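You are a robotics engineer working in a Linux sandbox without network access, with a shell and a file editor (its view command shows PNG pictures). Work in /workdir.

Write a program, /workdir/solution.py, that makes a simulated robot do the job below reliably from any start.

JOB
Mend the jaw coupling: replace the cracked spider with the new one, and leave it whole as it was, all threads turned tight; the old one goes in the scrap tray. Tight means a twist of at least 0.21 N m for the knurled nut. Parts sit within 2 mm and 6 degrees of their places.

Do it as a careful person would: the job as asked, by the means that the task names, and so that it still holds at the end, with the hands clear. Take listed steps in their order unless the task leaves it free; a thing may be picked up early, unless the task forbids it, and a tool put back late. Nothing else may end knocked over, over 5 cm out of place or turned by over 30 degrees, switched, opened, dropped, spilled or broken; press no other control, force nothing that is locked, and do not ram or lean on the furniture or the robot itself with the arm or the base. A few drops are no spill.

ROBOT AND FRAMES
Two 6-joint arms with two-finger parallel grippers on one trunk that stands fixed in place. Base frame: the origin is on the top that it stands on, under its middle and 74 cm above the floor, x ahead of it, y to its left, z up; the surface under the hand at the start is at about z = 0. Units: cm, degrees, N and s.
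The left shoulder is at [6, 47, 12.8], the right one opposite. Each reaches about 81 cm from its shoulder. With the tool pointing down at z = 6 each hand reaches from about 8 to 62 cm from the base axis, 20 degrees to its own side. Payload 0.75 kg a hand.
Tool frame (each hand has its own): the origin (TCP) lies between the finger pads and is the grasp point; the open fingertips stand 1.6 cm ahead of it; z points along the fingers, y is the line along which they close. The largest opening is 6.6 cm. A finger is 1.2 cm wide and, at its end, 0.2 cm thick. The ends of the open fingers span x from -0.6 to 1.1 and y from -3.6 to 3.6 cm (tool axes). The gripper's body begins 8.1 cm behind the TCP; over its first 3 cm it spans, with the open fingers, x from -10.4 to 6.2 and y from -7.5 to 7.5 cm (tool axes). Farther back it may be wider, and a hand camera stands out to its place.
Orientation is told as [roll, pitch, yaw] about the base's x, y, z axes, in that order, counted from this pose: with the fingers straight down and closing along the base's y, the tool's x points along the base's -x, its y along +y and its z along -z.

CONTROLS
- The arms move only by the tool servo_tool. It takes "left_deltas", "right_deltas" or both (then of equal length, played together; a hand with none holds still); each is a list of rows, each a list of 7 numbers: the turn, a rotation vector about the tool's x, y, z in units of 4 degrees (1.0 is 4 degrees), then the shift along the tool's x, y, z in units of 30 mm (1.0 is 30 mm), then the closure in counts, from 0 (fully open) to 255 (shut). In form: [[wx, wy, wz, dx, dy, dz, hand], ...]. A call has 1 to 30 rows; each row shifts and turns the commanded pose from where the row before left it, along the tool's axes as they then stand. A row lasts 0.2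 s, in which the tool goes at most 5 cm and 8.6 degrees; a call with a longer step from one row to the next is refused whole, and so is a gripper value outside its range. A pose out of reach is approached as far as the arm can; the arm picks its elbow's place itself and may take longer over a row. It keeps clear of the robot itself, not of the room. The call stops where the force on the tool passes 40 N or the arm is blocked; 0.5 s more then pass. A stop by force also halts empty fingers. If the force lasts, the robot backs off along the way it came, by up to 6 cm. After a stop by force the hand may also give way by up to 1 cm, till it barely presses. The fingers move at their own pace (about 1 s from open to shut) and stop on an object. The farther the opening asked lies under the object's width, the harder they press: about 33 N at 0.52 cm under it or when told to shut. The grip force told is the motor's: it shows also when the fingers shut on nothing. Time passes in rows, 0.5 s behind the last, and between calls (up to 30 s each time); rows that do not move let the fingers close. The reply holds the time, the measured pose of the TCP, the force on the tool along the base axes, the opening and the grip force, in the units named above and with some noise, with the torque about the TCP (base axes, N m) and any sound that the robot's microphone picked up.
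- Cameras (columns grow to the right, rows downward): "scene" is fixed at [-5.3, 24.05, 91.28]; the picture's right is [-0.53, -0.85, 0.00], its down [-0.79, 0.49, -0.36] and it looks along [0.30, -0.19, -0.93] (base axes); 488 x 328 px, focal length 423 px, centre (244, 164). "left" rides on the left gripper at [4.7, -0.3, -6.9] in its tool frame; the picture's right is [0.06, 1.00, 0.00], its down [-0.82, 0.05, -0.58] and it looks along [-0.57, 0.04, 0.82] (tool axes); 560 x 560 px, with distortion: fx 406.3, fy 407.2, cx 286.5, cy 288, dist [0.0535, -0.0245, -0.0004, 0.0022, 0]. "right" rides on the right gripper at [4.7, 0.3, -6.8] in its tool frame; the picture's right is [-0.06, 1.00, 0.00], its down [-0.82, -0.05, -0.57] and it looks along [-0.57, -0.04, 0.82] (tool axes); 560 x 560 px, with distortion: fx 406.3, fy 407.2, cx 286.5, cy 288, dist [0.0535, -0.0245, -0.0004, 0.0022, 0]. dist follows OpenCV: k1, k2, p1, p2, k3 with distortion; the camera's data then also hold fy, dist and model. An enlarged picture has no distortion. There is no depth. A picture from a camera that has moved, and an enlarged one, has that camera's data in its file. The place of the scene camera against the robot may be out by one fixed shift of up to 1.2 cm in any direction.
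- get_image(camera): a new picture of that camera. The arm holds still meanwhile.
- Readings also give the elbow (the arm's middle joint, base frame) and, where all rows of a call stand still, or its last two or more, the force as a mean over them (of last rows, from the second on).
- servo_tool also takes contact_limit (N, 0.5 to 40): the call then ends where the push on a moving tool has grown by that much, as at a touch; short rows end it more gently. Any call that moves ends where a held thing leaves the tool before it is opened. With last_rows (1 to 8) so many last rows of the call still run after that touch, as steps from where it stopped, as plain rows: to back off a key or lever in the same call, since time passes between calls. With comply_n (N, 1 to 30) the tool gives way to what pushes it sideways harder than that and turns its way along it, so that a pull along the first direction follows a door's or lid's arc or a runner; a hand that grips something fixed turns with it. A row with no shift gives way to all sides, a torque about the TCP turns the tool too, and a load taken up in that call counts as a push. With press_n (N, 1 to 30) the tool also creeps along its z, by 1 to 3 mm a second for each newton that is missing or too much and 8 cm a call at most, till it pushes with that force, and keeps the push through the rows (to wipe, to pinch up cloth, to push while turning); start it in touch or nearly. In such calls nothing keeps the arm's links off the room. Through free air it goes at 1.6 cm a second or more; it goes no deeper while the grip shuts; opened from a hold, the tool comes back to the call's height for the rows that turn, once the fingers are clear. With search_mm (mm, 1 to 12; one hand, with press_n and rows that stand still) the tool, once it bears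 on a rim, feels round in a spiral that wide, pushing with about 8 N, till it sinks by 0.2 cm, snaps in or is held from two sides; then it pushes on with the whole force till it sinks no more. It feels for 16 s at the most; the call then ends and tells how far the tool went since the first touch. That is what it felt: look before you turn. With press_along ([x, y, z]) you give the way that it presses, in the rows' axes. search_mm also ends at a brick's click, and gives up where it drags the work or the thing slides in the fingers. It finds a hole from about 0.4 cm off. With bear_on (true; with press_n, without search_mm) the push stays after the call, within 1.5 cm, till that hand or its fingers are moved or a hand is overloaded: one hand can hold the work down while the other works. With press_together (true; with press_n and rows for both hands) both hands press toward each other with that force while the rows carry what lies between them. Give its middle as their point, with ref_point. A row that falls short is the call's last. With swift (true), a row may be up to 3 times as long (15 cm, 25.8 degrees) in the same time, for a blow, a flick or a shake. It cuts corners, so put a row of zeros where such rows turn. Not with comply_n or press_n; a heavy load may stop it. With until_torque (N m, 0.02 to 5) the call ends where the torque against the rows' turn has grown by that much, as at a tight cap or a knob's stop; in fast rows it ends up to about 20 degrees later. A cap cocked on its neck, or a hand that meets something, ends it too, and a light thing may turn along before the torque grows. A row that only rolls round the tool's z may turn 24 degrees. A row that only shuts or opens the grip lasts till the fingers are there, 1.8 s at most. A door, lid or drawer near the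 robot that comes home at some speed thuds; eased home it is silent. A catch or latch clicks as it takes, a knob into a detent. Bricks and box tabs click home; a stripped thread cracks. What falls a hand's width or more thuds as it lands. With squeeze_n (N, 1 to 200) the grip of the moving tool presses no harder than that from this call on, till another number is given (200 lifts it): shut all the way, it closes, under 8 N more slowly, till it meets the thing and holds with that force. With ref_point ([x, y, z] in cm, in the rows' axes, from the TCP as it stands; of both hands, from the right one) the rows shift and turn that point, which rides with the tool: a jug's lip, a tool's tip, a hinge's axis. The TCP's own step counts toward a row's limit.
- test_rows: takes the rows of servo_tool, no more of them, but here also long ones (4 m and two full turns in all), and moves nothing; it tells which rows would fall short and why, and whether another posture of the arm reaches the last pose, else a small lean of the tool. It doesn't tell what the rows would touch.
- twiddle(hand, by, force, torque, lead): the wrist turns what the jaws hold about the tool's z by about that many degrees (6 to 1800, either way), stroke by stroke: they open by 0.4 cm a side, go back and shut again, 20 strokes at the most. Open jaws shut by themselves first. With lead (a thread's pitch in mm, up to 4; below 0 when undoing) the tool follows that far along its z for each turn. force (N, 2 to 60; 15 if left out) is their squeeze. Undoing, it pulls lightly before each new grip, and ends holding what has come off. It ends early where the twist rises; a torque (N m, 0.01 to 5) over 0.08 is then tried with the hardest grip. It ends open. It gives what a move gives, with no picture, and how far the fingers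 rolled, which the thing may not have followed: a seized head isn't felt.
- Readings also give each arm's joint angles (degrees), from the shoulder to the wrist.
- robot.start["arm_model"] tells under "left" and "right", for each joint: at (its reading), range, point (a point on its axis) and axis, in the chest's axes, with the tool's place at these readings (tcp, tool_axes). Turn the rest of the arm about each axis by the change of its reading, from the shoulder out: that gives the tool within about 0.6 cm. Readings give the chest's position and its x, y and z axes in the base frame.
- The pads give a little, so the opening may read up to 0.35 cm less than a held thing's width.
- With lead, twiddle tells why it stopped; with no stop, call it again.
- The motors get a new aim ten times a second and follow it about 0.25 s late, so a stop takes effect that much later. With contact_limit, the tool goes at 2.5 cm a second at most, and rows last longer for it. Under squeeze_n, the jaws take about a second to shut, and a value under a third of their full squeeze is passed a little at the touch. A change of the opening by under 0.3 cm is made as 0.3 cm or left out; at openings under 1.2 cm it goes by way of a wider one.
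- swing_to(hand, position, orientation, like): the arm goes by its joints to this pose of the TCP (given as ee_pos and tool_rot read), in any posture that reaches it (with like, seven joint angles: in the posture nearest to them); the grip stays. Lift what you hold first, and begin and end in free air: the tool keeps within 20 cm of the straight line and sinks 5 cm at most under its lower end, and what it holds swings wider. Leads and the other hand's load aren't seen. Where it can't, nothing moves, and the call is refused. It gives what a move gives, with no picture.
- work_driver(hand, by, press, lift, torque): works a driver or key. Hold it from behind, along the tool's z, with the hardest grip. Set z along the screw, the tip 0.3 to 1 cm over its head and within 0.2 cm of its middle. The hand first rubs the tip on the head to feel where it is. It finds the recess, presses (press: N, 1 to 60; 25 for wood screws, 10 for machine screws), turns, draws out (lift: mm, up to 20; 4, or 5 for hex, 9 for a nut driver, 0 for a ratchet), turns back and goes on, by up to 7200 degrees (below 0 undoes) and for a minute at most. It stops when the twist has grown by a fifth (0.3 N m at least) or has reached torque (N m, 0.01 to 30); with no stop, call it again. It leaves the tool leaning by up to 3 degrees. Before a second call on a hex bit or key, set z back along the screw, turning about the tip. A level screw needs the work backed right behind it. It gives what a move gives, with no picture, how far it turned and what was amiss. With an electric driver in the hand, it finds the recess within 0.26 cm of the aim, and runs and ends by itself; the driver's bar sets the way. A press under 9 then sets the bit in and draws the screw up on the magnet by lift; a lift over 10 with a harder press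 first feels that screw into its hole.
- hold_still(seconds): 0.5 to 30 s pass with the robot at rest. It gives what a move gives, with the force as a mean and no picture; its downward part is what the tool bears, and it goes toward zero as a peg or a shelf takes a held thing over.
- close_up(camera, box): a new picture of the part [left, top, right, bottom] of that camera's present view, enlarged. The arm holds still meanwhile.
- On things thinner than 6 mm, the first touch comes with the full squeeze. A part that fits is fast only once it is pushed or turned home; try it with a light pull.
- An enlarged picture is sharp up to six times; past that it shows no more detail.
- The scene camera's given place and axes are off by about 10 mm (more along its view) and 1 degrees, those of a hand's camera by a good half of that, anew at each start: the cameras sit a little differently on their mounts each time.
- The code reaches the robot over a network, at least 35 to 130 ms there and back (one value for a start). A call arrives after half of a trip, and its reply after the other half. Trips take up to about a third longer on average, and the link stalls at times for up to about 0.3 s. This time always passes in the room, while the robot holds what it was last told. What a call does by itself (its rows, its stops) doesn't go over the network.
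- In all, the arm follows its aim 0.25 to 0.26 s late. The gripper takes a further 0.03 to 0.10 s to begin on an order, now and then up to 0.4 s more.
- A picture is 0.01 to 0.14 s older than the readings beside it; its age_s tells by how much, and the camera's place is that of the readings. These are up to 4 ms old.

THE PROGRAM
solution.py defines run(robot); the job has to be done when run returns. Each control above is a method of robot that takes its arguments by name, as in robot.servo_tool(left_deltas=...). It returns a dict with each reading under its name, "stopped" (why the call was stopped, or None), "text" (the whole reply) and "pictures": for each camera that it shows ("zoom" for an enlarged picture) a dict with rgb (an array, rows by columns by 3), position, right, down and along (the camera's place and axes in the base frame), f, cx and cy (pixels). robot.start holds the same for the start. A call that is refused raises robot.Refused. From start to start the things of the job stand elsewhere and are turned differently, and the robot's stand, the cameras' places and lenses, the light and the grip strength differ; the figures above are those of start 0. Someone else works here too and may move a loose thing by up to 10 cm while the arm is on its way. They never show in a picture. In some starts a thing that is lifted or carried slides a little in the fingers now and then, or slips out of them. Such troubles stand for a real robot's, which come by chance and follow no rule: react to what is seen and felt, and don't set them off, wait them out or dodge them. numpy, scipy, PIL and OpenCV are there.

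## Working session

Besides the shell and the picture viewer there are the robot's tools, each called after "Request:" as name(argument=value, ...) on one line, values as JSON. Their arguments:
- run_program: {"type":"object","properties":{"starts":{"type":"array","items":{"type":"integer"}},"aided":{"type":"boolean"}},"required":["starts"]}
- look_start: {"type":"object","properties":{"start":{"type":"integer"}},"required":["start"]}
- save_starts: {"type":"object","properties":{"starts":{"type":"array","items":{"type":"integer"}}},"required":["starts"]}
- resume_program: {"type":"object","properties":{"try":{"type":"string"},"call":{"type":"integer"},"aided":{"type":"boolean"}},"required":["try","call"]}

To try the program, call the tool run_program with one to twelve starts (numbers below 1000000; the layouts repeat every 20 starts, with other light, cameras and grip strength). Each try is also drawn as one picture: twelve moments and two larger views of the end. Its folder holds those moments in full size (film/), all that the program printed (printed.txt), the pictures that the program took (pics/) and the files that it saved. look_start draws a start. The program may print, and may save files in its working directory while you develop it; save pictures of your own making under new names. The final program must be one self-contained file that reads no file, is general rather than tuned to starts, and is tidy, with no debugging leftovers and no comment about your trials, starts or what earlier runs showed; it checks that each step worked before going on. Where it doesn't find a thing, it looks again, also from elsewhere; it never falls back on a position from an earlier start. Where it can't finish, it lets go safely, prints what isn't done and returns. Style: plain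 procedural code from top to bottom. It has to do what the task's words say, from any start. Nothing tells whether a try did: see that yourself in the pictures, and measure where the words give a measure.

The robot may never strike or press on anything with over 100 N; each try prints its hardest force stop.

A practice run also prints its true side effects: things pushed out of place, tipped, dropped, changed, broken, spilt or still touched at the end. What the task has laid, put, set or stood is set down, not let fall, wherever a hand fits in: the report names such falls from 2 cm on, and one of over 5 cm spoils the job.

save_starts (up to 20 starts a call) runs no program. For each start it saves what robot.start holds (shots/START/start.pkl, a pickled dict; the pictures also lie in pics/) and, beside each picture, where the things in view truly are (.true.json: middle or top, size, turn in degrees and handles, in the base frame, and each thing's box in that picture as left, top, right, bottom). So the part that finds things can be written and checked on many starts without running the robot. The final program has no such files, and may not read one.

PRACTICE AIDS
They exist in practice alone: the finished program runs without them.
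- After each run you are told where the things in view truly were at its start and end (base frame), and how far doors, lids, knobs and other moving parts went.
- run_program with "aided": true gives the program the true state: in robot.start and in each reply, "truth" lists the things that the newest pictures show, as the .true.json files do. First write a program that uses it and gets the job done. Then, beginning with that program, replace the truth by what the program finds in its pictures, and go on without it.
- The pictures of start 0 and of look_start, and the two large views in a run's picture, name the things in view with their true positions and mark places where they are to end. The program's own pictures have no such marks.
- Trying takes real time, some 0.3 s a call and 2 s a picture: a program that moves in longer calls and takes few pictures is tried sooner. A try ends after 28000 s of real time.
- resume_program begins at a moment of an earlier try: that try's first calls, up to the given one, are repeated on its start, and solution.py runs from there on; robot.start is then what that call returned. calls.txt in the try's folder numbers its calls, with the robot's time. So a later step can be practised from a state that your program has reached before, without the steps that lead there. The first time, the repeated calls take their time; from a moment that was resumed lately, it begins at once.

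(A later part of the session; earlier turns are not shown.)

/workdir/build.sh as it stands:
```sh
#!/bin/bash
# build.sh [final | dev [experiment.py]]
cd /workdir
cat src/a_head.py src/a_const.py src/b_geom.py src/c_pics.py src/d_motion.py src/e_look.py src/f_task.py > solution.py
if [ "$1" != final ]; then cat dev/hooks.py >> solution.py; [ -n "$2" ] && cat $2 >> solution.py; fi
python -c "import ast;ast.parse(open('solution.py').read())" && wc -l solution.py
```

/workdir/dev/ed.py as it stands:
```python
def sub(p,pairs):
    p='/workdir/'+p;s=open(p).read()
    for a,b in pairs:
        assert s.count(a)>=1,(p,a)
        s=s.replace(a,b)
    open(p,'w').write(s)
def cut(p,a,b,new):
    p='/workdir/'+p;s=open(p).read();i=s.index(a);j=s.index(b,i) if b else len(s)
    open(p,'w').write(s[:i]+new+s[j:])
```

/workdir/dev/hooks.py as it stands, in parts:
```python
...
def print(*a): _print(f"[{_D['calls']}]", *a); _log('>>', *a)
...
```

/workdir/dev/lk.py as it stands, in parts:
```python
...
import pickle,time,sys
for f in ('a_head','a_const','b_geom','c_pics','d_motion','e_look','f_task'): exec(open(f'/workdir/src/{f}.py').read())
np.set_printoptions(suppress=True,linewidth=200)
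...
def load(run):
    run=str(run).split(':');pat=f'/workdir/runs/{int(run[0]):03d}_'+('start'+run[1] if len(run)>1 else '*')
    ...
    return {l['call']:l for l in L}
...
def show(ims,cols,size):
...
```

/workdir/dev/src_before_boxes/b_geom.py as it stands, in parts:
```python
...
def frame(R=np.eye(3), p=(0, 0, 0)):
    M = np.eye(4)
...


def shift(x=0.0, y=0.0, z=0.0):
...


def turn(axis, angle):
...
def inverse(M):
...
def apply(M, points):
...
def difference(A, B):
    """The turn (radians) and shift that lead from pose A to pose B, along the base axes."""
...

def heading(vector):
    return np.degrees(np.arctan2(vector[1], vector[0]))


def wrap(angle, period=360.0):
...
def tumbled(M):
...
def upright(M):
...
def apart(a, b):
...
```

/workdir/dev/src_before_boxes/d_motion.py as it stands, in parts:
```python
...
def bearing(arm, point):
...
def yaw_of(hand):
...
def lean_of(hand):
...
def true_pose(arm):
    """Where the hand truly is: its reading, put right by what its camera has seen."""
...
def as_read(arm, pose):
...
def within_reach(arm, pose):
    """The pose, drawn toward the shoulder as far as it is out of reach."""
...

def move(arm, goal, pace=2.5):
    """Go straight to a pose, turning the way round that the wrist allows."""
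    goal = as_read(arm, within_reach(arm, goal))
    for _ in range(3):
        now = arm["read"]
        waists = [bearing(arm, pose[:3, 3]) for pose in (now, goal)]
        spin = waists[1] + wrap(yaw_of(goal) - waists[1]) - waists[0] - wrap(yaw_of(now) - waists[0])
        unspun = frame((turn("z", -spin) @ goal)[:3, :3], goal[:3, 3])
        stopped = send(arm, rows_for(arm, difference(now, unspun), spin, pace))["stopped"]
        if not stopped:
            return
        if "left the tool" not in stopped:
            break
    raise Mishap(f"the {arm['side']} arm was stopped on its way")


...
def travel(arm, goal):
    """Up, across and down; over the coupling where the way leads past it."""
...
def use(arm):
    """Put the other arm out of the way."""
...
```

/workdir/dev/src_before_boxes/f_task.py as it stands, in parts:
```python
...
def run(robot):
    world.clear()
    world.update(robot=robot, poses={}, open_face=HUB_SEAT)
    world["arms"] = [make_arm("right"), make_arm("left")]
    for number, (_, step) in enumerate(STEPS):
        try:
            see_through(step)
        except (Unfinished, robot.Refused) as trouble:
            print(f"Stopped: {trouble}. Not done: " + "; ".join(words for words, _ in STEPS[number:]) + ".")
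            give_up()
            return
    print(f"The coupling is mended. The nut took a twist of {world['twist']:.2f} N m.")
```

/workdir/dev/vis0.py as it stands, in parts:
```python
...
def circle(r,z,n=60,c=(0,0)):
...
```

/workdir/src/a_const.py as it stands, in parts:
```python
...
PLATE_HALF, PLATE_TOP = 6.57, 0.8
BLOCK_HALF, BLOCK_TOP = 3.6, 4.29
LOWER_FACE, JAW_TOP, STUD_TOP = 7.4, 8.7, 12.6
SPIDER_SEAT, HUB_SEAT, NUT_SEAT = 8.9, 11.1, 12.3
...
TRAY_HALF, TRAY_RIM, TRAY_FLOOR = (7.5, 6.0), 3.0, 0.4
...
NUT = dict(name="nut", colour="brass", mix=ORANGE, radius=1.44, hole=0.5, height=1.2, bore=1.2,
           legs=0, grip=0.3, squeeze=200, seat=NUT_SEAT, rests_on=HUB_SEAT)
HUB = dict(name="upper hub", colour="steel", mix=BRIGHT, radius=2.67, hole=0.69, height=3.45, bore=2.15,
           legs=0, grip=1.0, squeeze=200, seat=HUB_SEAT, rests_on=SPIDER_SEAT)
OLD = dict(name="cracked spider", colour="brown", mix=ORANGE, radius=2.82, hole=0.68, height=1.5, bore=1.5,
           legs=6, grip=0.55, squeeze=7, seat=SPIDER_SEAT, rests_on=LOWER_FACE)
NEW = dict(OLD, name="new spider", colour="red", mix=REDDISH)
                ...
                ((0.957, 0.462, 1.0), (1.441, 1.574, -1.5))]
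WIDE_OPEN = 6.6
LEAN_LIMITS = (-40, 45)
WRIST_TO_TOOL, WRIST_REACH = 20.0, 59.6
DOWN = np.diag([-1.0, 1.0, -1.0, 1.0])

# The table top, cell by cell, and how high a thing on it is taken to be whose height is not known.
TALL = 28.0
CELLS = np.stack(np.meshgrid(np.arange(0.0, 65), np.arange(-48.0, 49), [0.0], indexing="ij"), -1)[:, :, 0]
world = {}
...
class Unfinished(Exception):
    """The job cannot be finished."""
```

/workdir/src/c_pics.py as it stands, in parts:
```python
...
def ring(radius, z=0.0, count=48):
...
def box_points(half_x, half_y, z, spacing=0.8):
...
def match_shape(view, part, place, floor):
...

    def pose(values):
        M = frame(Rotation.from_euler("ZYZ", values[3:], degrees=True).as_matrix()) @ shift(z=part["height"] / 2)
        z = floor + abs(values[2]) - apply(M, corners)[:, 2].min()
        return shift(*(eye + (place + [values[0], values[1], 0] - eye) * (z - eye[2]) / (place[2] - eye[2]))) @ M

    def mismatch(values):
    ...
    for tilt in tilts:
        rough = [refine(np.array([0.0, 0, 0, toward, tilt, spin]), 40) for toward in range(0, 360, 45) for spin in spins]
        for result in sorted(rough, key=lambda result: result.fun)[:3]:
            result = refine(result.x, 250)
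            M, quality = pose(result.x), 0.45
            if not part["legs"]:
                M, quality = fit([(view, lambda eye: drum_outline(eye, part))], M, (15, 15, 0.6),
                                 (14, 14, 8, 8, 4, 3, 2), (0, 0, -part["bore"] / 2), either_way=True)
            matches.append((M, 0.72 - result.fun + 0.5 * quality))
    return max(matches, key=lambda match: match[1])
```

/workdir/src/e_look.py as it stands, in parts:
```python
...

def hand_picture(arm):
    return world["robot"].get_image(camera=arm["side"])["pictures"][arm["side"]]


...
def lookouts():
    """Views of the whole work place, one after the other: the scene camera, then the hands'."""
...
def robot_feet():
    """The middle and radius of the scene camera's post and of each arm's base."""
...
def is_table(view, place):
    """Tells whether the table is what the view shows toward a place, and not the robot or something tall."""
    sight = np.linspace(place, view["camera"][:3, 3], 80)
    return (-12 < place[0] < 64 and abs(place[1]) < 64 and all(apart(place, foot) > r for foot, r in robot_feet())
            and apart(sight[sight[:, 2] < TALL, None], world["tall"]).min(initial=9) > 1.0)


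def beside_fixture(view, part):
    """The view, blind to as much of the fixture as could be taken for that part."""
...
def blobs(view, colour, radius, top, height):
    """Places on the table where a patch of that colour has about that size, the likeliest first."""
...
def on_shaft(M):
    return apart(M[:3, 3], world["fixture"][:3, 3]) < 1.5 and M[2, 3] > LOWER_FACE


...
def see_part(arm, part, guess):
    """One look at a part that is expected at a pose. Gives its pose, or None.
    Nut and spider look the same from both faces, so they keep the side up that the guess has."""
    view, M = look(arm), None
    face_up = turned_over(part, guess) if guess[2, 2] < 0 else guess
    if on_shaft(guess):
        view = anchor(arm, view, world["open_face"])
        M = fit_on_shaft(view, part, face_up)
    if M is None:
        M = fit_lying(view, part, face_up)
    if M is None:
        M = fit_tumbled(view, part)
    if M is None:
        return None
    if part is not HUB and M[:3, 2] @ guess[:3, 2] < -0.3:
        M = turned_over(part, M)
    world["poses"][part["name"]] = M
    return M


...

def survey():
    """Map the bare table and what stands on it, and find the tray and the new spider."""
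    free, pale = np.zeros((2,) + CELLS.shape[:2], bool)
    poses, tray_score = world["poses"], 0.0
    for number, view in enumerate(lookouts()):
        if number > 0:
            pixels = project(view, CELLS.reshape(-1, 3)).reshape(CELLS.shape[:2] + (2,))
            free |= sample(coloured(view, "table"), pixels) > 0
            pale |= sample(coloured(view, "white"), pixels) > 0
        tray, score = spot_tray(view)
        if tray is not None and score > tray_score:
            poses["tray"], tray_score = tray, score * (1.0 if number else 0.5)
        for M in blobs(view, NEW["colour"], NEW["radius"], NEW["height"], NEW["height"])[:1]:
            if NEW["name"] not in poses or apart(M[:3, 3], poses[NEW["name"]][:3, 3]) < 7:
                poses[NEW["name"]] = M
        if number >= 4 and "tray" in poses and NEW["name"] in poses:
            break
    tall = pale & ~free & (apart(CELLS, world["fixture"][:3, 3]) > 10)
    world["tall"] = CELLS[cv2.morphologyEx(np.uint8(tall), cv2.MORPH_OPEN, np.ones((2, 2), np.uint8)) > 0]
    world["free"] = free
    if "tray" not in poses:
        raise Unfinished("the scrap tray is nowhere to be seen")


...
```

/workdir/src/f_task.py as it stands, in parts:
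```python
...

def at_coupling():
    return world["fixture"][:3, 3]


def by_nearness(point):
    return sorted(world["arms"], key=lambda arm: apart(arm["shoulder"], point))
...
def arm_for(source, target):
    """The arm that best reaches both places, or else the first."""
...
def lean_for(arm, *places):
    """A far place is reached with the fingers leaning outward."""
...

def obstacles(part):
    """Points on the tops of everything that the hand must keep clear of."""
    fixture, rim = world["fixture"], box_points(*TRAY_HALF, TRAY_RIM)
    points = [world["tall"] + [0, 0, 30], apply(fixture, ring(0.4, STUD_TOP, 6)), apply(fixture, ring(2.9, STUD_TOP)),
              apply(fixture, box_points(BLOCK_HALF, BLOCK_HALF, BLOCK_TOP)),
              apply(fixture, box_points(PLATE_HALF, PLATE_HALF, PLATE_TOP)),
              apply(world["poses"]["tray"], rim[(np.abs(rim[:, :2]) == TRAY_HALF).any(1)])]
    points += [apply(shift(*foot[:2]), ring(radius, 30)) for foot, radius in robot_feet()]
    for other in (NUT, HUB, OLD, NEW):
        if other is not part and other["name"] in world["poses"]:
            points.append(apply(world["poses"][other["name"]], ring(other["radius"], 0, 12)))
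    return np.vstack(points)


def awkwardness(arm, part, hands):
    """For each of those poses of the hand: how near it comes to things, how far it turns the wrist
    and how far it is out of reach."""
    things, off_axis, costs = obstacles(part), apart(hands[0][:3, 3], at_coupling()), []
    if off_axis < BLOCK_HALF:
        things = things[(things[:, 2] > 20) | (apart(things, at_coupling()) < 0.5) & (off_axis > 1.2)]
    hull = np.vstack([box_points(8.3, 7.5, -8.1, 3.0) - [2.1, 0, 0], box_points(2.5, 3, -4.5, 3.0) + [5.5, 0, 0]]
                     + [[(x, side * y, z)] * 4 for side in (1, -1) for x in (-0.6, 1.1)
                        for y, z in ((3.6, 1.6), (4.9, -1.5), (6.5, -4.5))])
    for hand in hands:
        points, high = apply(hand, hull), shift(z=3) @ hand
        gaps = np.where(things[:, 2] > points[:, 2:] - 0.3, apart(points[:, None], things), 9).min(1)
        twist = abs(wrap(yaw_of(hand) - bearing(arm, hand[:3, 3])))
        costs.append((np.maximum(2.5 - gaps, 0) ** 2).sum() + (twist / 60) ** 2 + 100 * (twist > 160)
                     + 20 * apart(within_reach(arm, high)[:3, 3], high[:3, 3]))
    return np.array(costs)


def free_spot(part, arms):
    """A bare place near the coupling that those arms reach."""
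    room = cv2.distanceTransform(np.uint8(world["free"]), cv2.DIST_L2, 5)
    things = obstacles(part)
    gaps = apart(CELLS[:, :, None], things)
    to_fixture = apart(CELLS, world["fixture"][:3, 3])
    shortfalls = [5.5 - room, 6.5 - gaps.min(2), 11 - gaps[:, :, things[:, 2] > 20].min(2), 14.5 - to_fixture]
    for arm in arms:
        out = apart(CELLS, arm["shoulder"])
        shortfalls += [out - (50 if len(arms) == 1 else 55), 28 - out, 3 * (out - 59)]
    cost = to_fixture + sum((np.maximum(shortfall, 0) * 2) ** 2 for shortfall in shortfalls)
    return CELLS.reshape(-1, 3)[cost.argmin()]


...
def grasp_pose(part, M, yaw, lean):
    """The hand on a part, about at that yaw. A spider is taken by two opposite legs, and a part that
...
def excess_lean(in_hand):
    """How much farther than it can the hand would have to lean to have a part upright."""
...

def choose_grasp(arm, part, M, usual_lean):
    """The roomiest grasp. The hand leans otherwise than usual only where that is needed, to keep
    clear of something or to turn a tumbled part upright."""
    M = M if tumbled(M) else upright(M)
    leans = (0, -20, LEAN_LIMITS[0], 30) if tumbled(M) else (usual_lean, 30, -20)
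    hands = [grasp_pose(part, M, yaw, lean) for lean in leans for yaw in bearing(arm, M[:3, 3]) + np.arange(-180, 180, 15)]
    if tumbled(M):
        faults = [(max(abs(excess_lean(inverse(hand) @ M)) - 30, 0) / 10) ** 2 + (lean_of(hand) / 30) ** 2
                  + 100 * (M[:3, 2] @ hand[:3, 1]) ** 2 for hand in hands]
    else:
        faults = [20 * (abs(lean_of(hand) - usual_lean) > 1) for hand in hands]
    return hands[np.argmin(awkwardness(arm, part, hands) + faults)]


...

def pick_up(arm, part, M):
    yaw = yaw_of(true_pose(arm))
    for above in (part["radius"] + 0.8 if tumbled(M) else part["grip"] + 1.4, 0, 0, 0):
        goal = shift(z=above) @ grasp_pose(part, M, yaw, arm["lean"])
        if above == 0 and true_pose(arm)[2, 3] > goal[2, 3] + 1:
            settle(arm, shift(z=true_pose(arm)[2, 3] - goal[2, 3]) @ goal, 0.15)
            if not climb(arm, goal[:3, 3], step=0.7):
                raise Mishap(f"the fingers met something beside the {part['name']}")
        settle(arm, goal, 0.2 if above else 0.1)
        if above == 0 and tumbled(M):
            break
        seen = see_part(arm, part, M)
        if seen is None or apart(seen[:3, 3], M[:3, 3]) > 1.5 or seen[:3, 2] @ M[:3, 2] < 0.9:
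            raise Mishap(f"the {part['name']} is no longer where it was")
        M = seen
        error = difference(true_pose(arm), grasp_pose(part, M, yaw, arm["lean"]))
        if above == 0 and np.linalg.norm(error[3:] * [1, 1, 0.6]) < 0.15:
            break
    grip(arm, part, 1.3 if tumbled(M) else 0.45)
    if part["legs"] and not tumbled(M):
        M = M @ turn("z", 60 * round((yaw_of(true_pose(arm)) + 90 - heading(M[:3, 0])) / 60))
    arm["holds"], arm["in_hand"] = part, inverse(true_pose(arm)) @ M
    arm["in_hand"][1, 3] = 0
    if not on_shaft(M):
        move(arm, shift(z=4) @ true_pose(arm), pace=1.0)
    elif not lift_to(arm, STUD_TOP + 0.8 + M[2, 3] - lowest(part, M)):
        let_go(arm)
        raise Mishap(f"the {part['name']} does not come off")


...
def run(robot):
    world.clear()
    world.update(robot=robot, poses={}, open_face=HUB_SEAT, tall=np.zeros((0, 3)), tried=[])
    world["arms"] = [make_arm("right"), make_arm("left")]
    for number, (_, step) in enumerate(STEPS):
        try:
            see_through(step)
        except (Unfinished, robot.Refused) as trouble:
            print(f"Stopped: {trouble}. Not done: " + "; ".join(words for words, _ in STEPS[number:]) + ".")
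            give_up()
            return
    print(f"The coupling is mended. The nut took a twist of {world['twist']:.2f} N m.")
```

```bash
cd /workdir && cat > /tmp/e3.py <<'E'
exec(open('/workdir/dev/ed.py').read())
sub('src/c_pics.py',[
('''    def pose(values):
        M = frame(Rotation.from_euler("ZYZ", values[3:], degrees=True).as_matrix()) @ shift(z=part["height"] / 2)
        z = floor + abs(values[2]) - apply(M, corners)[:, 2].min()
        return shift(*(eye + (place + [values[0], values[1], 0] - eye) * (z - eye[2]) / (place[2] - eye[2]))) @ M
''','''    def grounded(M, gap):
        """The pose, slid along the line of sight till it is that far off the floor."""
        ray = apply(M, [0, 0, -part["height"] / 2]) - eye
        return shift(*(ray * (floor + abs(gap) - apply(M, corners)[:, 2].min()) / ray[2])) @ M

    def pose(values):
        turned = Rotation.from_euler("ZYZ", values[3:], degrees=True).as_matrix()
        return grounded(frame(turned, place + [values[0], values[1], 0]) @ shift(z=part["height"] / 2), values[2])
'''),
("matches.append((M, 0.72","matches.append((grounded(M, result.x[2]), 0.72")])
sub('src/a_const.py',[('''WIDE_OPEN = 6.6
''','''# The room that the open hand takes up, as boxes in the tool's frame (middle, half size).
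HAND_BOXES = np.array([[(-2.1, 0, -16.1), (8.3, 7.5, 8.0)], [(5.5, 0, -6.3), (2.5, 3.0, 1.8)],
                       [(-0.45, 0, -4.8), (1.95, 6.5, 3.3)], [(0, 0, -0.75), (1.4, 4.9, 0.75)],
                       [(0.25, 0, 0.8), (0.85, 4.0, 0.8)]])
WIDE_OPEN = 6.6
'''),('WRIST_TO_TOOL, WRIST_REACH = 20.0, 59.6','ARM_LENGTH, WRIST_REACH, WRIST_TO_TOOL = 60.6, 59.6, 20.0')])
sub('src/b_geom.py',[('''def heading(vector):''','''def angle_between(A, B):
    return np.degrees(np.linalg.norm(difference(A, B)[:3]))


def heading(vector):''')])
sub('src/d_motion.py',[('''def move(arm, goal''','''def wrist_angles(arm, pose):
    """How far the forearm rolls, the wrist bends and the hand rolls to take a pose."""
    read = as_read(arm, pose)
    wrist = apply(read, [0, 0, -WRIST_TO_TOOL]) - arm["shoulder"]
    slope = np.arctan2(wrist[2], np.hypot(wrist[0], wrist[1])) - np.arccos(min(np.linalg.norm(wrist) / ARM_LENGTH, 1))
    forearm = turn("z", heading(wrist)) @ turn("y", -np.degrees(slope))
    return Rotation.from_matrix((forearm.T @ read @ DOWN @ turn("y", 90))[:3, :3]).as_euler("XYX", degrees=True)


def move(arm, goal''')])
cut('src/f_task.py','def obstacles(','def free_spot(','''def obstacles(part):
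    """Points on the tops of everything that the hand must keep clear of."""
    fixture, rim = world["fixture"], box_points(*TRAY_HALF, TRAY_RIM)
    points = [world["tall"] + [0, 0, TALL], apply(fixture, ring(0.5, STUD_TOP, 6)),
              apply(fixture, ring(2.9, world["open_face"] + 1.3, 24)),
              apply(fixture, box_points(BLOCK_HALF, BLOCK_HALF, BLOCK_TOP)),
              apply(fixture, box_points(PLATE_HALF, PLATE_HALF, PLATE_TOP)),
              apply(world["poses"]["tray"], rim[(np.abs(rim[:, :2]) == TRAY_HALF).any(1)])]
    points += [apply(shift(*foot[:2]), ring(radius, TALL)) for foot, radius in robot_feet()]
    for other in (NUT, HUB, OLD, NEW):
        if other is not part and other["name"] in world["poses"]:
            points.append(apply(world["poses"][other["name"]], ring(other["radius"], 0, 12)))
    return np.vstack(points)


def awkwardness(arm, part, hands):
    """For each of those poses of the hand: how near it comes to things, how far it turns and bends
    the wrist and how far it is out of reach."""
    tops, off_axis, costs = obstacles(part), apart(hands[0][:3, 3], at_coupling()), []
    if off_axis < BLOCK_HALF:
        tops = tops[(tops[:, 2] == TALL) | (apart(tops, at_coupling()) < 0.6) & (off_axis > 1.2)]
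    things = np.vstack([tops - [0, 0, depth] for depth in np.arange(0, TALL, 2.5)])
    things = things[(things[:, 2] > 0) & (apart(things, hands[0][:3, 3]) < 25)]
    for hand in hands:
        outside = np.abs(apply(inverse(hand), things)[:, None] - HAND_BOXES[:, 0]) - HAND_BOXES[:, 1]
        gaps = np.sqrt((np.maximum(outside, 0) ** 2).sum(2).min(0, initial=99))
        crowding = (2 * np.maximum(2.5 - gaps, 0) ** 2 + 80 * np.maximum(0.7 - gaps, 0)).sum()
        high = shift(z=3) @ hand
        swivel, bend, spin = np.abs(wrist_angles(arm, high))
        twist = max(spin, abs(wrap(yaw_of(hand) - bearing(arm, hand[:3, 3]))))
        strain = (twist / 60) ** 2 + 200 * (twist > 160) + (max(swivel - 60, 35 - bend, bend - 115, 0) / 2) ** 2
        costs.append(crowding + strain + 20 * apart(within_reach(arm, high)[:3, 3], high[:3, 3]))
    return np.array(costs)


''')
sub('src/f_task.py',[('gaps[:, :, things[:, 2] > 20]','gaps[:, :, things[:, 2] == TALL]')])
cut('src/f_task.py','def choose_grasp(','def pick_up(','''def grasp_options(arm, part, M, target):
    """Poses of the hand on a part and what speaks against each. The hand leans otherwise than usual
    only to keep clear of something or to turn a tumbled part upright."""
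    yaws, usual = bearing(arm, M[:3, 3]) + np.arange(-180, 180, 15), lean_for(arm, M[:3, 3], target)
    if tumbled(M):
        hands = [grasp_pose(part, M, yaw, lean) for lean in (0, -20, LEAN_LIMITS[0], 30) for yaw in yaws]
        faults = [(max(abs(excess_lean(inverse(hand) @ M)) - 30, 0) / 10) ** 2 + (lean_of(hand) / 30) ** 2
                  + 100 * (M[:3, 2] @ hand[:3, 1]) ** 2 for hand in hands]
    else:
        leans = [usual] if on_shaft(M) else [usual, 30, LEAN_LIMITS[1], -20]
        hands = [grasp_pose(part, upright(M), yaw, lean) for lean in leans for yaw in yaws]
        faults = [(20 + abs(lean_of(hand)) / 5) * (abs(lean_of(hand) - usual) > 1) for hand in hands]
    return zip(awkwardness(arm, part, hands) + faults, hands)


def choose_grasp(part, M, target, so_far=None):
    """The best arm and grasp. One like those that have just failed counts for less, the one chosen
    so far for more."""
    usual, options = arm_for(M[:3, 3], target), []
    for arm in [usual] if on_shaft(M) else world["arms"]:
        for cost, hand in grasp_options(arm, part, M, target):
            cost += 30 * (arm is not usual) + 30 * sum(angle_between(hand, tried) < 25 for tried in world["tried"])
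            options.append((cost - 5 * (so_far is not None and angle_between(hand, so_far) < 12), arm, hand))
    return min(options, key=lambda option: option[0])[1:]


def guesses(part):
    """Where the part was last seen, the shaft if it was near, all that looks like it, and the tray."""
    last = world["poses"].get(part["name"])
    turned = np.eye(4) if last is None else frame(upright(last)[:3, :3])
    if last is not None:
        yield last if on_shaft(last) or tumbled(last) else shift(*last[:2, 3], min(last[2, 3], part["height"] + 1)) @ turned
        if apart(last[:3, 3], at_coupling()) < 8:
            yield shift(*at_coupling()[:2], part["seat"]) @ turned
    for number, view in enumerate(lookouts()):
        for M in blobs(beside_fixture(view, part), part["colour"], part["radius"], part["height"], part["height"])[:2]:
            yield M @ turned
        if number == 0:
            yield shift(*world["poses"]["tray"][:2, 3], TRAY_RIM + 3) @ turned


def hover_over(part, target):
    """Find a part and stop over it, turned to take it, with the arm that suits the way to the target."""
    for guess in guesses(part):
        arm, hand = choose_grasp(part, guess, target)
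        for looks in range(4):
            back = 3.5 if on_shaft(guess) else 6.5
            if apart(guess[:3, 3], at_coupling()) < 9 and not on_shaft(guess):
                back = max(back, (hand[2, 3] - STUD_TOP - 3.4) / hand[2, 2])
            travel(use(arm), hand @ shift(z=-back))
            arm["lean"], guess = lean_of(hand), see_part(arm, part, guess)
            if guess is None:
                break
            better_arm, better = choose_grasp(part, guess, target, hand)
            if looks == 3 or better_arm is arm and angle_between(better, hand) < 12 and apart(better[:3, 3], hand[:3, 3]) < 2:
                return arm, guess
            arm, hand = better_arm, better
    raise Unfinished(f"the {part['name']} is nowhere to be seen")


''')
sub('src/f_task.py',[('''    pick_up(arm, part, M)
    if stretch''','''    world["tried"].append(true_pose(arm))
    pick_up(arm, part, M)
    world["tried"].clear()
    if stretch''')])
sub('src/e_look.py',[('''    if M is None:
        return None
    if part is not HUB and''','''    if M is None or apart(M[:3, 3], guess[:3, 3]) > 20:
        return None
    if part is not HUB and''')])
sub('dev/xdrop.py',[("poses={}, open_face=HUB_SEAT)","poses={}, open_face=HUB_SEAT, tall=np.zeros((0, 3)), tried=[])")])
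E
python /tmp/e3.py; python dev/ttumb.py nut 21 22 | grep "true 90"; grep -n "hover_over\|def fit_lying" -A0 src/*.py
```

```text
/021_start1 151 q 1.11 tilt 86 true 90 err [-0.3  0.9 -0. ] dist 0.0
/021_start1 153 q 1.03 tilt 91 true 90 err [-0.3  0.7 -0.1] dist 0.0
/021_start1 155 q 1.04 tilt 91 true 90 err [-0.5  0.9 -0. ] dist 0.0
/021_start6 187 q 1.04 tilt 84 true 90 err [ 0.7 -0.5  0.1] dist 0.0
/021_start6 189 q 0.88 tilt 100 true 90 err [ 0.5 -0.1  0. ] dist 0.0
/021_start6 192 q 1.04 tilt 91 true 90 err [ 0.6 -0.5 -0. ] dist 0.0
/021_start9 159 q 1.00 tilt 97 true 90 err [0.  0.6 0. ] dist 0.0
/021_start9 161 q 0.00 tilt False true 90 err None dist 0.0
/021_start9 164 q 1.10 tilt 91 true 90 err [-0.3  0.5 -0.1] dist 0.0
/022_start7 311 q 1.12 tilt 91 true 90 err [ 0.7 -1.5 -0. ] dist 4.0
/022_start7 315 q 0.81 tilt 103 true 90 err [ 0.7 -1.1  0. ] dist 2.0
/022_start7 318 q 0.99 tilt 90 true 90 err [ 0.8 -1.6  0.1] dist 2.0
/022_start9 259 q 1.08 tilt 91 true 90 err [-0.3  0.4 -0. ] dist 1.0
/022_start9 262 q 1.09 tilt 89 true 90 err [-0.2  0.5 -0. ] dist 1.0
src/e_look.py:202:def fit_lying(view, part, guess):
--
src/f_task.py:143:def hover_over(part, target):
--
src/f_task.py:457:    arm, M = hover_over(part, at_coupling())
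--
src/f_task.py:462:        arm, M = hover_over(part, at_coupling())
--
src/f_task.py:468:    arm, M = hover_over(OLD, world["poses"]["tray"][:3, 3])
--
src/f_task.py:480:    arm, M = hover_over(part, at_coupling())
--
src/f_task.py:490:    arm, M = hover_over(NUT, at_coupling())
--
src/f_task.py:505:            arm, M = hover_over(NUT, at_coupling())
```

```bash
cd /workdir && cat > dev/tgrasp.py <<'E'
exec(open('/workdir/dev/lk.py').read().split("if __name__")[0])
import os,re
for d in sorted(glob.glob('/workdir/runs/01[89]_*')):
    ck=sorted(glob.glob(d+'/ckpt_*.pkl'),key=lambda p:int(re.findall(r'ckpt_(\d+)',p)[0]))
    w=pickle.load(open(ck[0],'rb'));world.clear();world.update(w);world['tried']=[]
    s='';t0=time.time()
    for part,target in ((NUT,at_coupling()),(HUB,at_coupling()),(OLD,world['poses']['tray'][:3,3]),(NEW,at_coupling())):
        M=world['poses'][part['name']];world['open_face']=part['rests_on']
        arm,hand=choose_grasp(part,M,target);c=awkwardness(arm,part,[hand])[0]
        s+=f" | {arm['side'][0]} tw {wrap(yaw_of(hand)-bearing(arm,hand[:3,3])):4.0f} l {lean_of(hand):2.0f} c {c:3.0f}"
    print(d[-7:],f"{apart(world['tall'],at_coupling()).min():.0f}",s,f'{time.time()-t0:.1f}s')
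E
python dev/tgrasp.py
```

```text
_start1 13  | r tw    0 l  2 c   0 | r tw    0 l  2 c   0 | r tw   35 l  2 c   0 | r tw   26 l  2 c   0 0.1s
start10 15  | l tw    0 l -0 c   0 | l tw    0 l -0 c   0 | l tw  -21 l -0 c   0 | r tw   18 l  9 c   0 0.1s
start11 13  | r tw  -15 l -0 c   0 | r tw  -15 l -0 c   0 | r tw  -26 l  4 c   0 | r tw -146 l -0 c   6 0.1s
start12 14  | r tw   -0 l -0 c   0 | r tw   -0 l -0 c   0 | l tw  -24 l 16 c   0 | r tw  -67 l -0 c   1 0.2s
start18 18  | l tw    0 l 10 c   0 | l tw    0 l 10 c   0 | l tw   24 l 10 c   0 | r tw  -17 l 13 c   0 0.1s
_start2 19  | r tw    0 l  2 c   0 | r tw    0 l  2 c   0 | r tw  -28 l  2 c   0 | r tw -147 l  2 c   6 0.1s
_start3 15  | l tw    0 l  5 c   0 | l tw    0 l  5 c   0 | l tw  -25 l  5 c   0 | r tw  -39 l  5 c   4 0.1s
_start4 21  | r tw    0 l -0 c   0 | r tw    0 l -0 c   0 | l tw  -12 l -0 c   0 | r tw  -31 l -0 c   0 0.2s
_start5 18  | r tw    0 l  4 c   0 | r tw    0 l  4 c   0 | r tw  -25 l  4 c   0 | r tw    6 l  4 c   0 0.1s
_start6 15  | r tw    0 l -0 c   0 | r tw    0 l -0 c   0 | r tw  -28 l 14 c   0 | r tw   22 l -0 c   0 0.1s
_start7 18  | r tw    0 l -0 c   0 | r tw    0 l -0 c   0 | r tw  -27 l -0 c   0 | r tw -144 l -0 c   6 0.1s
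_start9 16  | r tw    0 l -0 c   0 | r tw    0 l -0 c   0 | l tw  -18 l 12 c   0 | r tw  -28 l -0 c   0 0.1s
start20 13  | l tw  -15 l -0 c   0 | l tw  -15 l -0 c   0 | l tw  -30 l -0 c   0 | l tw  -16 l  4 c   1 0.2s
start22 19  | r tw    0 l  2 c   0 | r tw    0 l  2 c   0 | r tw  -28 l  2 c   0 | r tw -147 l  2 c   6 0.1s
start23 16  | l tw    0 l  4 c   0 | l tw    0 l  4 c   0 | l tw  -27 l  4 c   0 | r tw  -38 l  8 c   2 0.1s
start24 20  | r tw    0 l -0 c   0 | r tw    0 l -0 c   0 | l tw  -12 l -0 c   0 | r tw  -30 l -0 c   0 0.2s
start25 18  | r tw    0 l  4 c   0 | r tw    0 l  4 c   0 | r tw  -25 l  4 c   0 | r tw    6 l  4 c   0 0.1s
start28 21  | r tw    0 l  9 c   0 | r tw    0 l  9 c   0 | l tw   29 l 14 c   0 | r tw  -18 l  9 c   0 0.1s
start29 17  | r tw    0 l -0 c   0 | r tw    0 l -0 c   0 | l tw  -18 l 11 c   0 | r tw  -28 l -0 c   0 0.1s
start33 18  | r tw    0 l -0 c   0 | r tw    0 l -0 c   0 | r tw   26 l -0 c   0 | r tw -129 l -0 c  69 0.2s
start34 13  | l tw    0 l  5 c   0 | l tw    0 l  5 c   0 | l tw  -26 l  5 c   0 | r tw   44 l  7 c   1 0.2s
start35 14  | r tw   15 l -0 c   0 | r tw   15 l -0 c   0 | r tw  -21 l -0 c   0 | r tw  -11 l -0 c   0 0.1s
start36 20  | r tw    0 l -0 c   0 | r tw    0 l -0 c   0 | l tw  -26 l 16 c   0 | r tw  142 l -0 c   6 0.1s
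start39 15  | l tw    0 l -0 c   0 | l tw    0 l -0 c   0 | l tw  -28 l -0 c   0 | r tw  -16 l 15 c   0 0.1s
```

```bash
cd /workdir && python - <<'E'
exec(open('dev/lk.py').read().split("if __name__")[0])
import re,json
ims=[]
for d in ('runs/019_start33','runs/019_start34'):
    ck=sorted(glob.glob(d+'/ckpt_*.pkl'),key=lambda p:int(re.findall(r'ckpt_(\d+)',p)[0]))
    w=pickle.load(open(ck[0],'rb'));world.clear();world.update(w);world['tried']=[]
    im=np.dstack([np.uint8(w['free'])*120]*3);t=w['tall'].astype(int);im[t[:,0],t[:,1]+48]=255
    im=cv2.resize(im[::-1,::-1],None,fx=6,fy=6,interpolation=cv2.INTER_NEAREST)
    px=lambda p:(int((48.5-p[1])*6),int((64.5-p[0])*6))
    cv2.circle(im,px(at_coupling()),16,(0,255,0),2);cv2.circle(im,px(w['poses']['new spider'][:3,3]),16,(255,0,0),2)
    L=pickle.load(open(d+'/looks.pkl','rb'))
    lf=[t for l in L for t in l['truth'] or [] if t['name']=='leaflet'][0];print(lf)
    M=shift(*lf['centre'][:2])@turn('z',lf['yaw']);c=apply(M,np.array([[1,1,0],[1,-1,0],[-1,-1,0],[-1,1,0]])*np.array(lf['size'])/2)
    cv2.polylines(im,[np.int32([px(p) for p in c])],True,(0,0,255),2)
    ims.append(im)
    M=world['poses'][NEW['name']];arm,hand=choose_grasp(NEW,M,at_coupling())
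    for c,h in sorted({round(c):h for c,h in grasp_options(arm,NEW,M,at_coupling())}.items())[:6]: print(c,round(yaw_of(h)),round(lean_of(h)))
import os
ims.append(cv2.imread('shots/13/pics/'+sorted(f for f in os.listdir('shots/13/pics') if f.endswith('scene.png'))[0])[...,::-1])
show(ims,3,460)
E
grep -A3 "hover_over new" runs/019_start33/printed.txt | head -8 | cut -c1-170
```

```text
{'name': 'leaflet', 'centre': [55.0, -6.7, 13.3], 'size': [42.0, 19.3, 26.5], 'yaw': -96.0, 'tilt': 0, 'foot_top_z': [0.0, 26.5]}
[351 415s]  hover_over new spider
[356 425s]   see_part -> new spider q 1.00/2 [ 38.34 -20.68   1.54] yaw 26.8 tilt 0.5 TRUE [37.6, -21.3, 0.8] -178.0 0
[358 428s]   see_part -> new spider q 1.00/1 [ 38.34 -20.57   1.51] yaw 26.9 tilt 0.3 TRUE [37.6, -21.3, 0.8] -178.0 0
[358 428s]  hover_over -> right yaw -243 lean 0
--
[409 473s]  hover_over new spider
[411 474s]   fit_fixture -> q 0.72/7 [29.47 -9.36 12.66] yaw -5.4 tilt 0.2
[411 474s]   see_part -> new spider q 1.00/1 [29.46 -9.12  9.  ] yaw 174.9 tilt 0.2 TRUE [29.0, -10.1, 8.2] 150.0 0Traceback (most recent call last):
  File "<stdin>", line 16, in <module>
  File "<string>", line 122, in choose_grasp
  File "<string>", line 114, in grasp_options
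  File "<string>", line 48, in awkwardness
  File "<string>", line 34, in obstacles
KeyError: 'open_face'
```

View /workdir/pics/t.png

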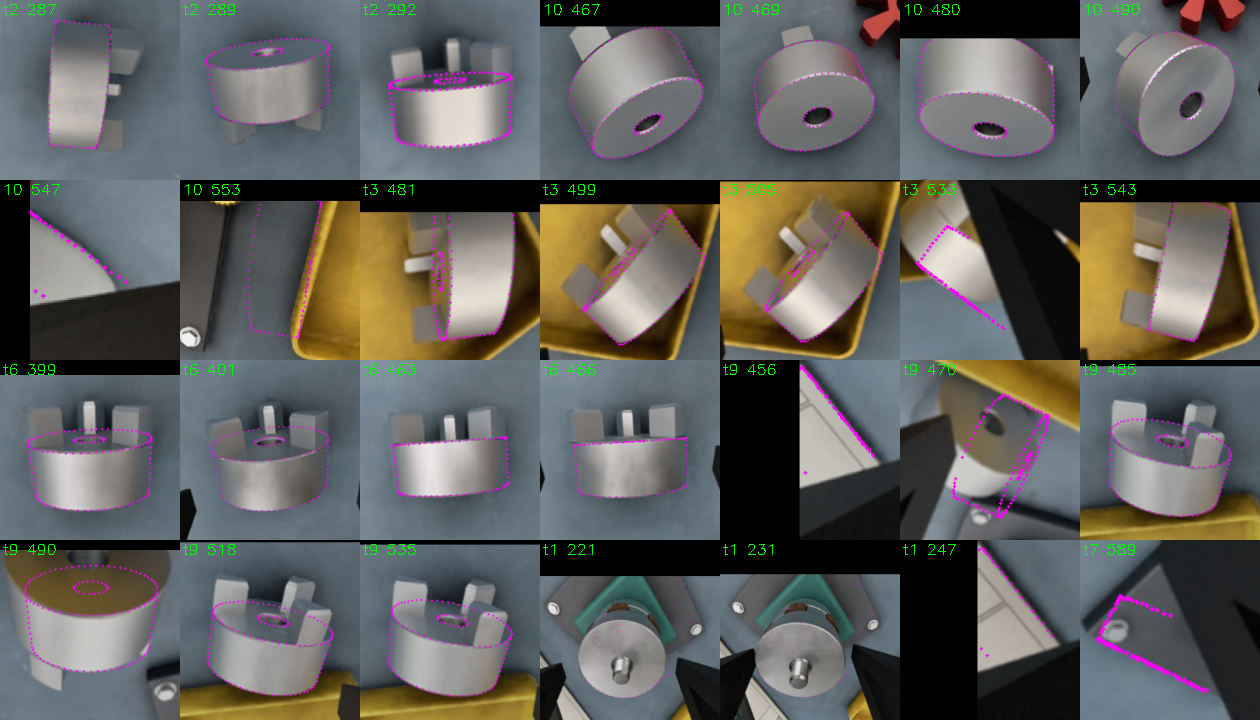

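```bash
cd /workdir && cat > dev/tmap.py <<'E'
exec(open('/workdir/dev/lk.py').read().split("if __name__")[0])
import re,json
ims=[]
for d in sys.argv[1:]:
    d='runs/'+d
    ck=sorted(glob.glob(d+'/ckpt_*.pkl'),key=lambda p:int(re.findall(r'ckpt_(\d+)',p)[0]))
    w=pickle.load(open(ck[0],'rb'));world.clear();world.update(w);world['tried']=[];world['open_face']=LOWER_FACE
    im=np.dstack([np.uint8(w['free'])*120]*3);t=w['tall'].astype(int);im[t[:,0],t[:,1]+48]=255
    im=cv2.resize(im[::-1,::-1],None,fx=6,fy=6,interpolation=cv2.INTER_NEAREST)
    px=lambda p:(int((48.5-p[1])*6),int((64.5-p[0])*6))
    cv2.circle(im,px(at_coupling()),16,(0,255,0),2);cv2.circle(im,px(w['poses']['new spider'][:3,3]),16,(255,0,0),2)
    L=pickle.load(open(d+'/looks.pkl','rb'))
    lf=[t for l in L for t in l['truth'] or [] if t['name']=='leaflet'][0]
    M=shift(*lf['centre'][:2])@turn('z',lf['yaw']);c=apply(M,np.array([[1,1,0],[1,-1,0],[-1,-1,0],[-1,1,0]])*np.array(lf['size'])/2)
    cv2.polylines(im,[np.int32([px(p) for p in c])],True,(0,0,255),2)
    ims.append(im)
    M=world['poses'][NEW['name']];arm,hand=choose_grasp(NEW,M,at_coupling())
    print([(c,round(yaw_of(h)),round(lean_of(h))) for c,h in sorted({round(c):h for c,h in grasp_options(arm,NEW,M,at_coupling())}.items())[:6]])
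show(ims,3,440)
E
python dev/tmap.py 019_start33 019_start34 019_start35 018_start12 018_start11 019_start29
```

```text
[(69, -90, 0), (70, -30, 0), (73, 90, 0), (75, 30, 0), (92, 90, 30), (93, -90, -20)]
[(1, 90, 7), (6, -90, 7), (27, -210, -20), (28, 90, -20), (29, -90, -20), (30, -30, 30)]
[(0, 30, 0), (1, 90, 0), (2, -30, 0), (3, -210, 0), (5, -90, 0), (24, 30, -20)]
[(1, -30, 0), (4, -210, 0), (5, -90, 0), (25, -30, -20), (28, -90, -20), (29, -210, -20)]
[(6, -90, 0), (7, -150, 0), (8, -210, 0), (9, 30, 0), (28, 90, 30), (30, -90, -20)]
[(0, 90, 0), (2, -210, 0), (24, 90, -20), (26, -210, -20), (30, -30, -20), (31, -30, 30)]
```

View /workdir/pics/t.png

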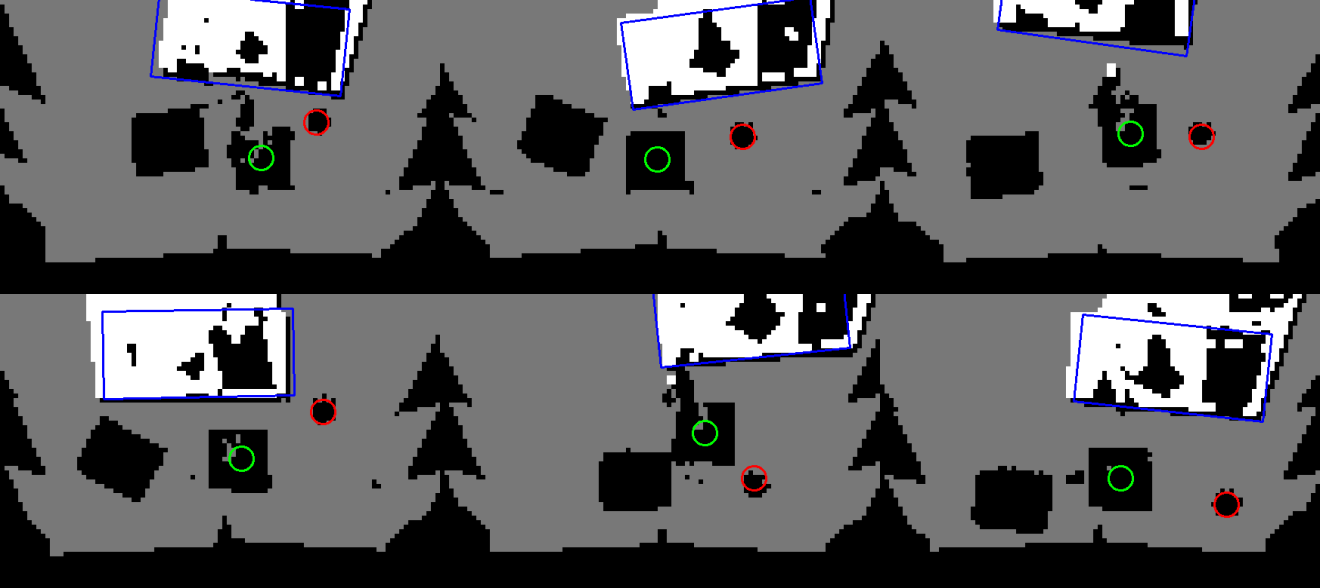

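```bash
cd /workdir && cat > /tmp/e4.py <<'E'
exec(open('/workdir/dev/ed.py').read())
sub('src/e_look.py',[
('''    tall = pale & ~free & (apart(CELLS, world["fixture"][:3, 3]) > 10)
    world["tall"] = CELLS[cv2.morphologyEx(np.uint8(tall), cv2.MORPH_OPEN, np.ones((2, 2), np.uint8)) > 0]
    world["free"] = free
''','''    world["free"], world["tall"] = free, leaflet_points(pale, free)
'''),
('''def survey():''','''def leaflet_points(pale, free):
    """Points over the cells that the leaflet covers, as high as it is there: it leans back from the robot."""
    hidden = ~free & (apart(CELLS, at_coupling()) > 10)
    paper = cv2.morphologyEx(np.uint8(pale & hidden), cv2.MORPH_OPEN, np.ones((2, 2), np.uint8))
    covered = (cv2.morphologyEx(paper, cv2.MORPH_CLOSE, np.ones((17, 17), np.uint8)) > 0) & hidden
    depth = cv2.dilate(np.cumsum(covered, axis=0, dtype=np.float32), np.ones((1, 11), np.uint8))
    return (CELLS + np.minimum(3 + 2.2 * depth, TALL)[..., None] * [0, 0, 1])[covered]


def survey():'''),
('''    sight = np.linspace(place, view["camera"][:3, 3], 80)
''','''    sight, tall = np.linspace(place, view["camera"][:3, 3], 80)[:, None], world["tall"]
'''),
('''            and apart(sight[sight[:, 2] < TALL, None], world["tall"]).min(initial=9) > 1.0)''',
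'''            and not ((apart(sight, tall) < 1.0) & (sight[..., 2] < tall[:, 2])).any())'''),
('''def hand_picture(arm):''','''def at_coupling():
    return world["fixture"][:3, 3]


def hand_picture(arm):'''),
])
sub('src/f_task.py',[('''def at_coupling():
    return world["fixture"][:3, 3]


''',''),
('world["tall"] + [0, 0, TALL]','world["tall"]'),
('''        tops = tops[(tops[:, 2] == TALL) | (apart(tops, at_coupling()) < 0.6) & (off_axis > 1.2)]''',
'''        out = apart(tops, at_coupling())
        tops = tops[(out > 10) | (out < 0.6) & (off_axis > 1.2)]'''),
('''    gaps = apart(CELLS[:, :, None], things)
    to_fixture = apart(CELLS, world["fixture"][:3, 3])
    shortfalls = [5.5 - room, 6.5 - gaps.min(2), 11 - gaps[:, :, things[:, 2] == TALL].min(2), 14.5 - to_fixture]
''','''    high = np.vstack([world["tall"], things[things[:, 2] == TALL]])
    to_thing, to_high = [apart(CELLS[:, :, None], points).min(2) for points in (things, high)]
    to_fixture = apart(CELLS, at_coupling())
    shortfalls = [5.5 - room, 6.5 - to_thing, 11 - to_high, 14.5 - to_fixture]
''')])
import re
for f in ('d_motion','e_look','f_task'):
    p=f'/workdir/src/{f}.py';s=open(p).read()
    s=s.replace('world["fixture"][:3, 3]','at_coupling()').replace('    return at_coupling()\n','    return world["fixture"][:3, 3]\n')
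    open(p,'w').write(s)
sub('src/a_const.py',[('and how high a thing on it is taken to be whose height is not known.','and the height of the tallest things on it.')])
E
python /tmp/e4.py; grep -n "return world\|def at_coupling" src/*.py
sed -i "s/world\['tried'\]=\[\];world\['open_face'\]=LOWER_FACE/world['tried']=[];world['open_face']=LOWER_FACE;pale=np.zeros_like(w['free']);t=w['tall'].astype(int);pale[t[:,0],t[:,1]+48]=1;w['tall']=world['tall']=leaflet_points(pale,w['free'])/; s/im\[t\[:,0\],t\[:,1\]+48\]=255/im[t[:,0],t[:,1]+48]=np.c_[255+0*t[:,2],t[:,2]*9,t[:,2]*9]/" dev/tmap.py
python dev/tmap.py 019_start33 019_start34 019_start35 018_start12 018_start11 019_start29
```

```text
src/e_look.py:4:def at_coupling():
src/e_look.py:5:    return world["fixture"][:3, 3]
src/e_look.py:9:    return world["robot"].get_image(camera=arm["side"])["pictures"][arm["side"]]
[(5, -90, 0), (29, -90, -20), (47, 90, 45), (70, 90, 0), (74, -210, 0), (75, 30, 0)]
[(0, 30, 7), (1, 90, 7), (2, -30, 7), (3, -210, 7), (6, -90, 7), (27, -210, -20)]
[(0, 30, 0), (1, 90, 0), (2, -30, 0), (3, -210, 0), (5, -90, 0), (24, 30, -20)]
[(1, -30, 0), (4, -210, 0), (25, -30, -20), (28, -90, -20), (29, -210, -20), (31, -210, 30)]
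[(6, -90, 0), (7, -150, 0), (8, -210, 0), (9, 30, 0), (28, 90, 30), (30, -90, -20)]
[(0, 90, 0), (2, -210, 0), (24, 90, -20), (26, -210, -20), (31, -210, 30), (35, -210, 45)]
```

View /workdir/pics/t.png

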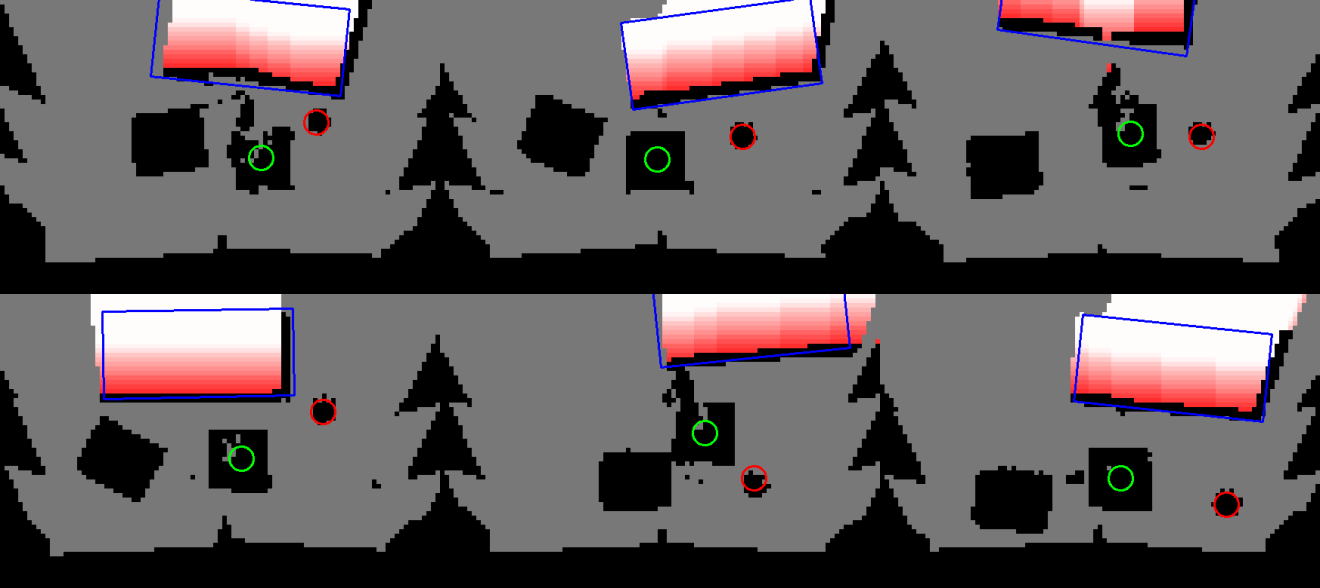

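```bash
cd /workdir && python - <<'E'
exec(open('/workdir/dev/ed.py').read())
sub('src/e_look.py',[('''    covered = (cv2.morphologyEx(paper, cv2.MORPH_CLOSE, np.ones((17, 17), np.uint8)) > 0) & hidden
''','''    covered = hidden & (cv2.erode(cv2.dilate(paper, np.ones((21, 21), np.uint8)), np.ones((15, 15), np.uint8)) > 0)
'''),('np.minimum(3 + 2.2 * depth, TALL)','np.minimum(2 + 2.1 * depth, TALL)')])
E
python dev/tmap.py 019_start33 019_start34 019_start35 018_start12 018_start11 019_start29; ./build.sh dev dev/xdrop.py
```

```text
[(70, -30, 0), (98, -210, -20), (112, 30, 0), (113, -30, 30), (115, 30, 30), (130, 90, 0)]
[(1, 90, 7), (3, 30, 7), (4, -30, 7), (6, -90, 7), (7, -210, 7), (27, -210, -20)]
[(0, 30, 0), (1, 90, 0), (2, -30, 0), (3, -210, 0), (5, -90, 0), (24, 30, -20)]
[(4, -30, 0), (7, -210, 0), (18, -90, 0), (26, -30, -20), (28, -90, -20), (29, 90, 30)]
[(6, -90, 0), (7, -150, 0), (8, -210, 0), (9, 30, 0), (28, 90, 30), (30, -90, -20)]
[(0, 90, 0), (2, -210, 0), (24, 90, -20), (26, -210, -20), (31, -210, 30), (35, -30, 45)]
1751 solution.py
```

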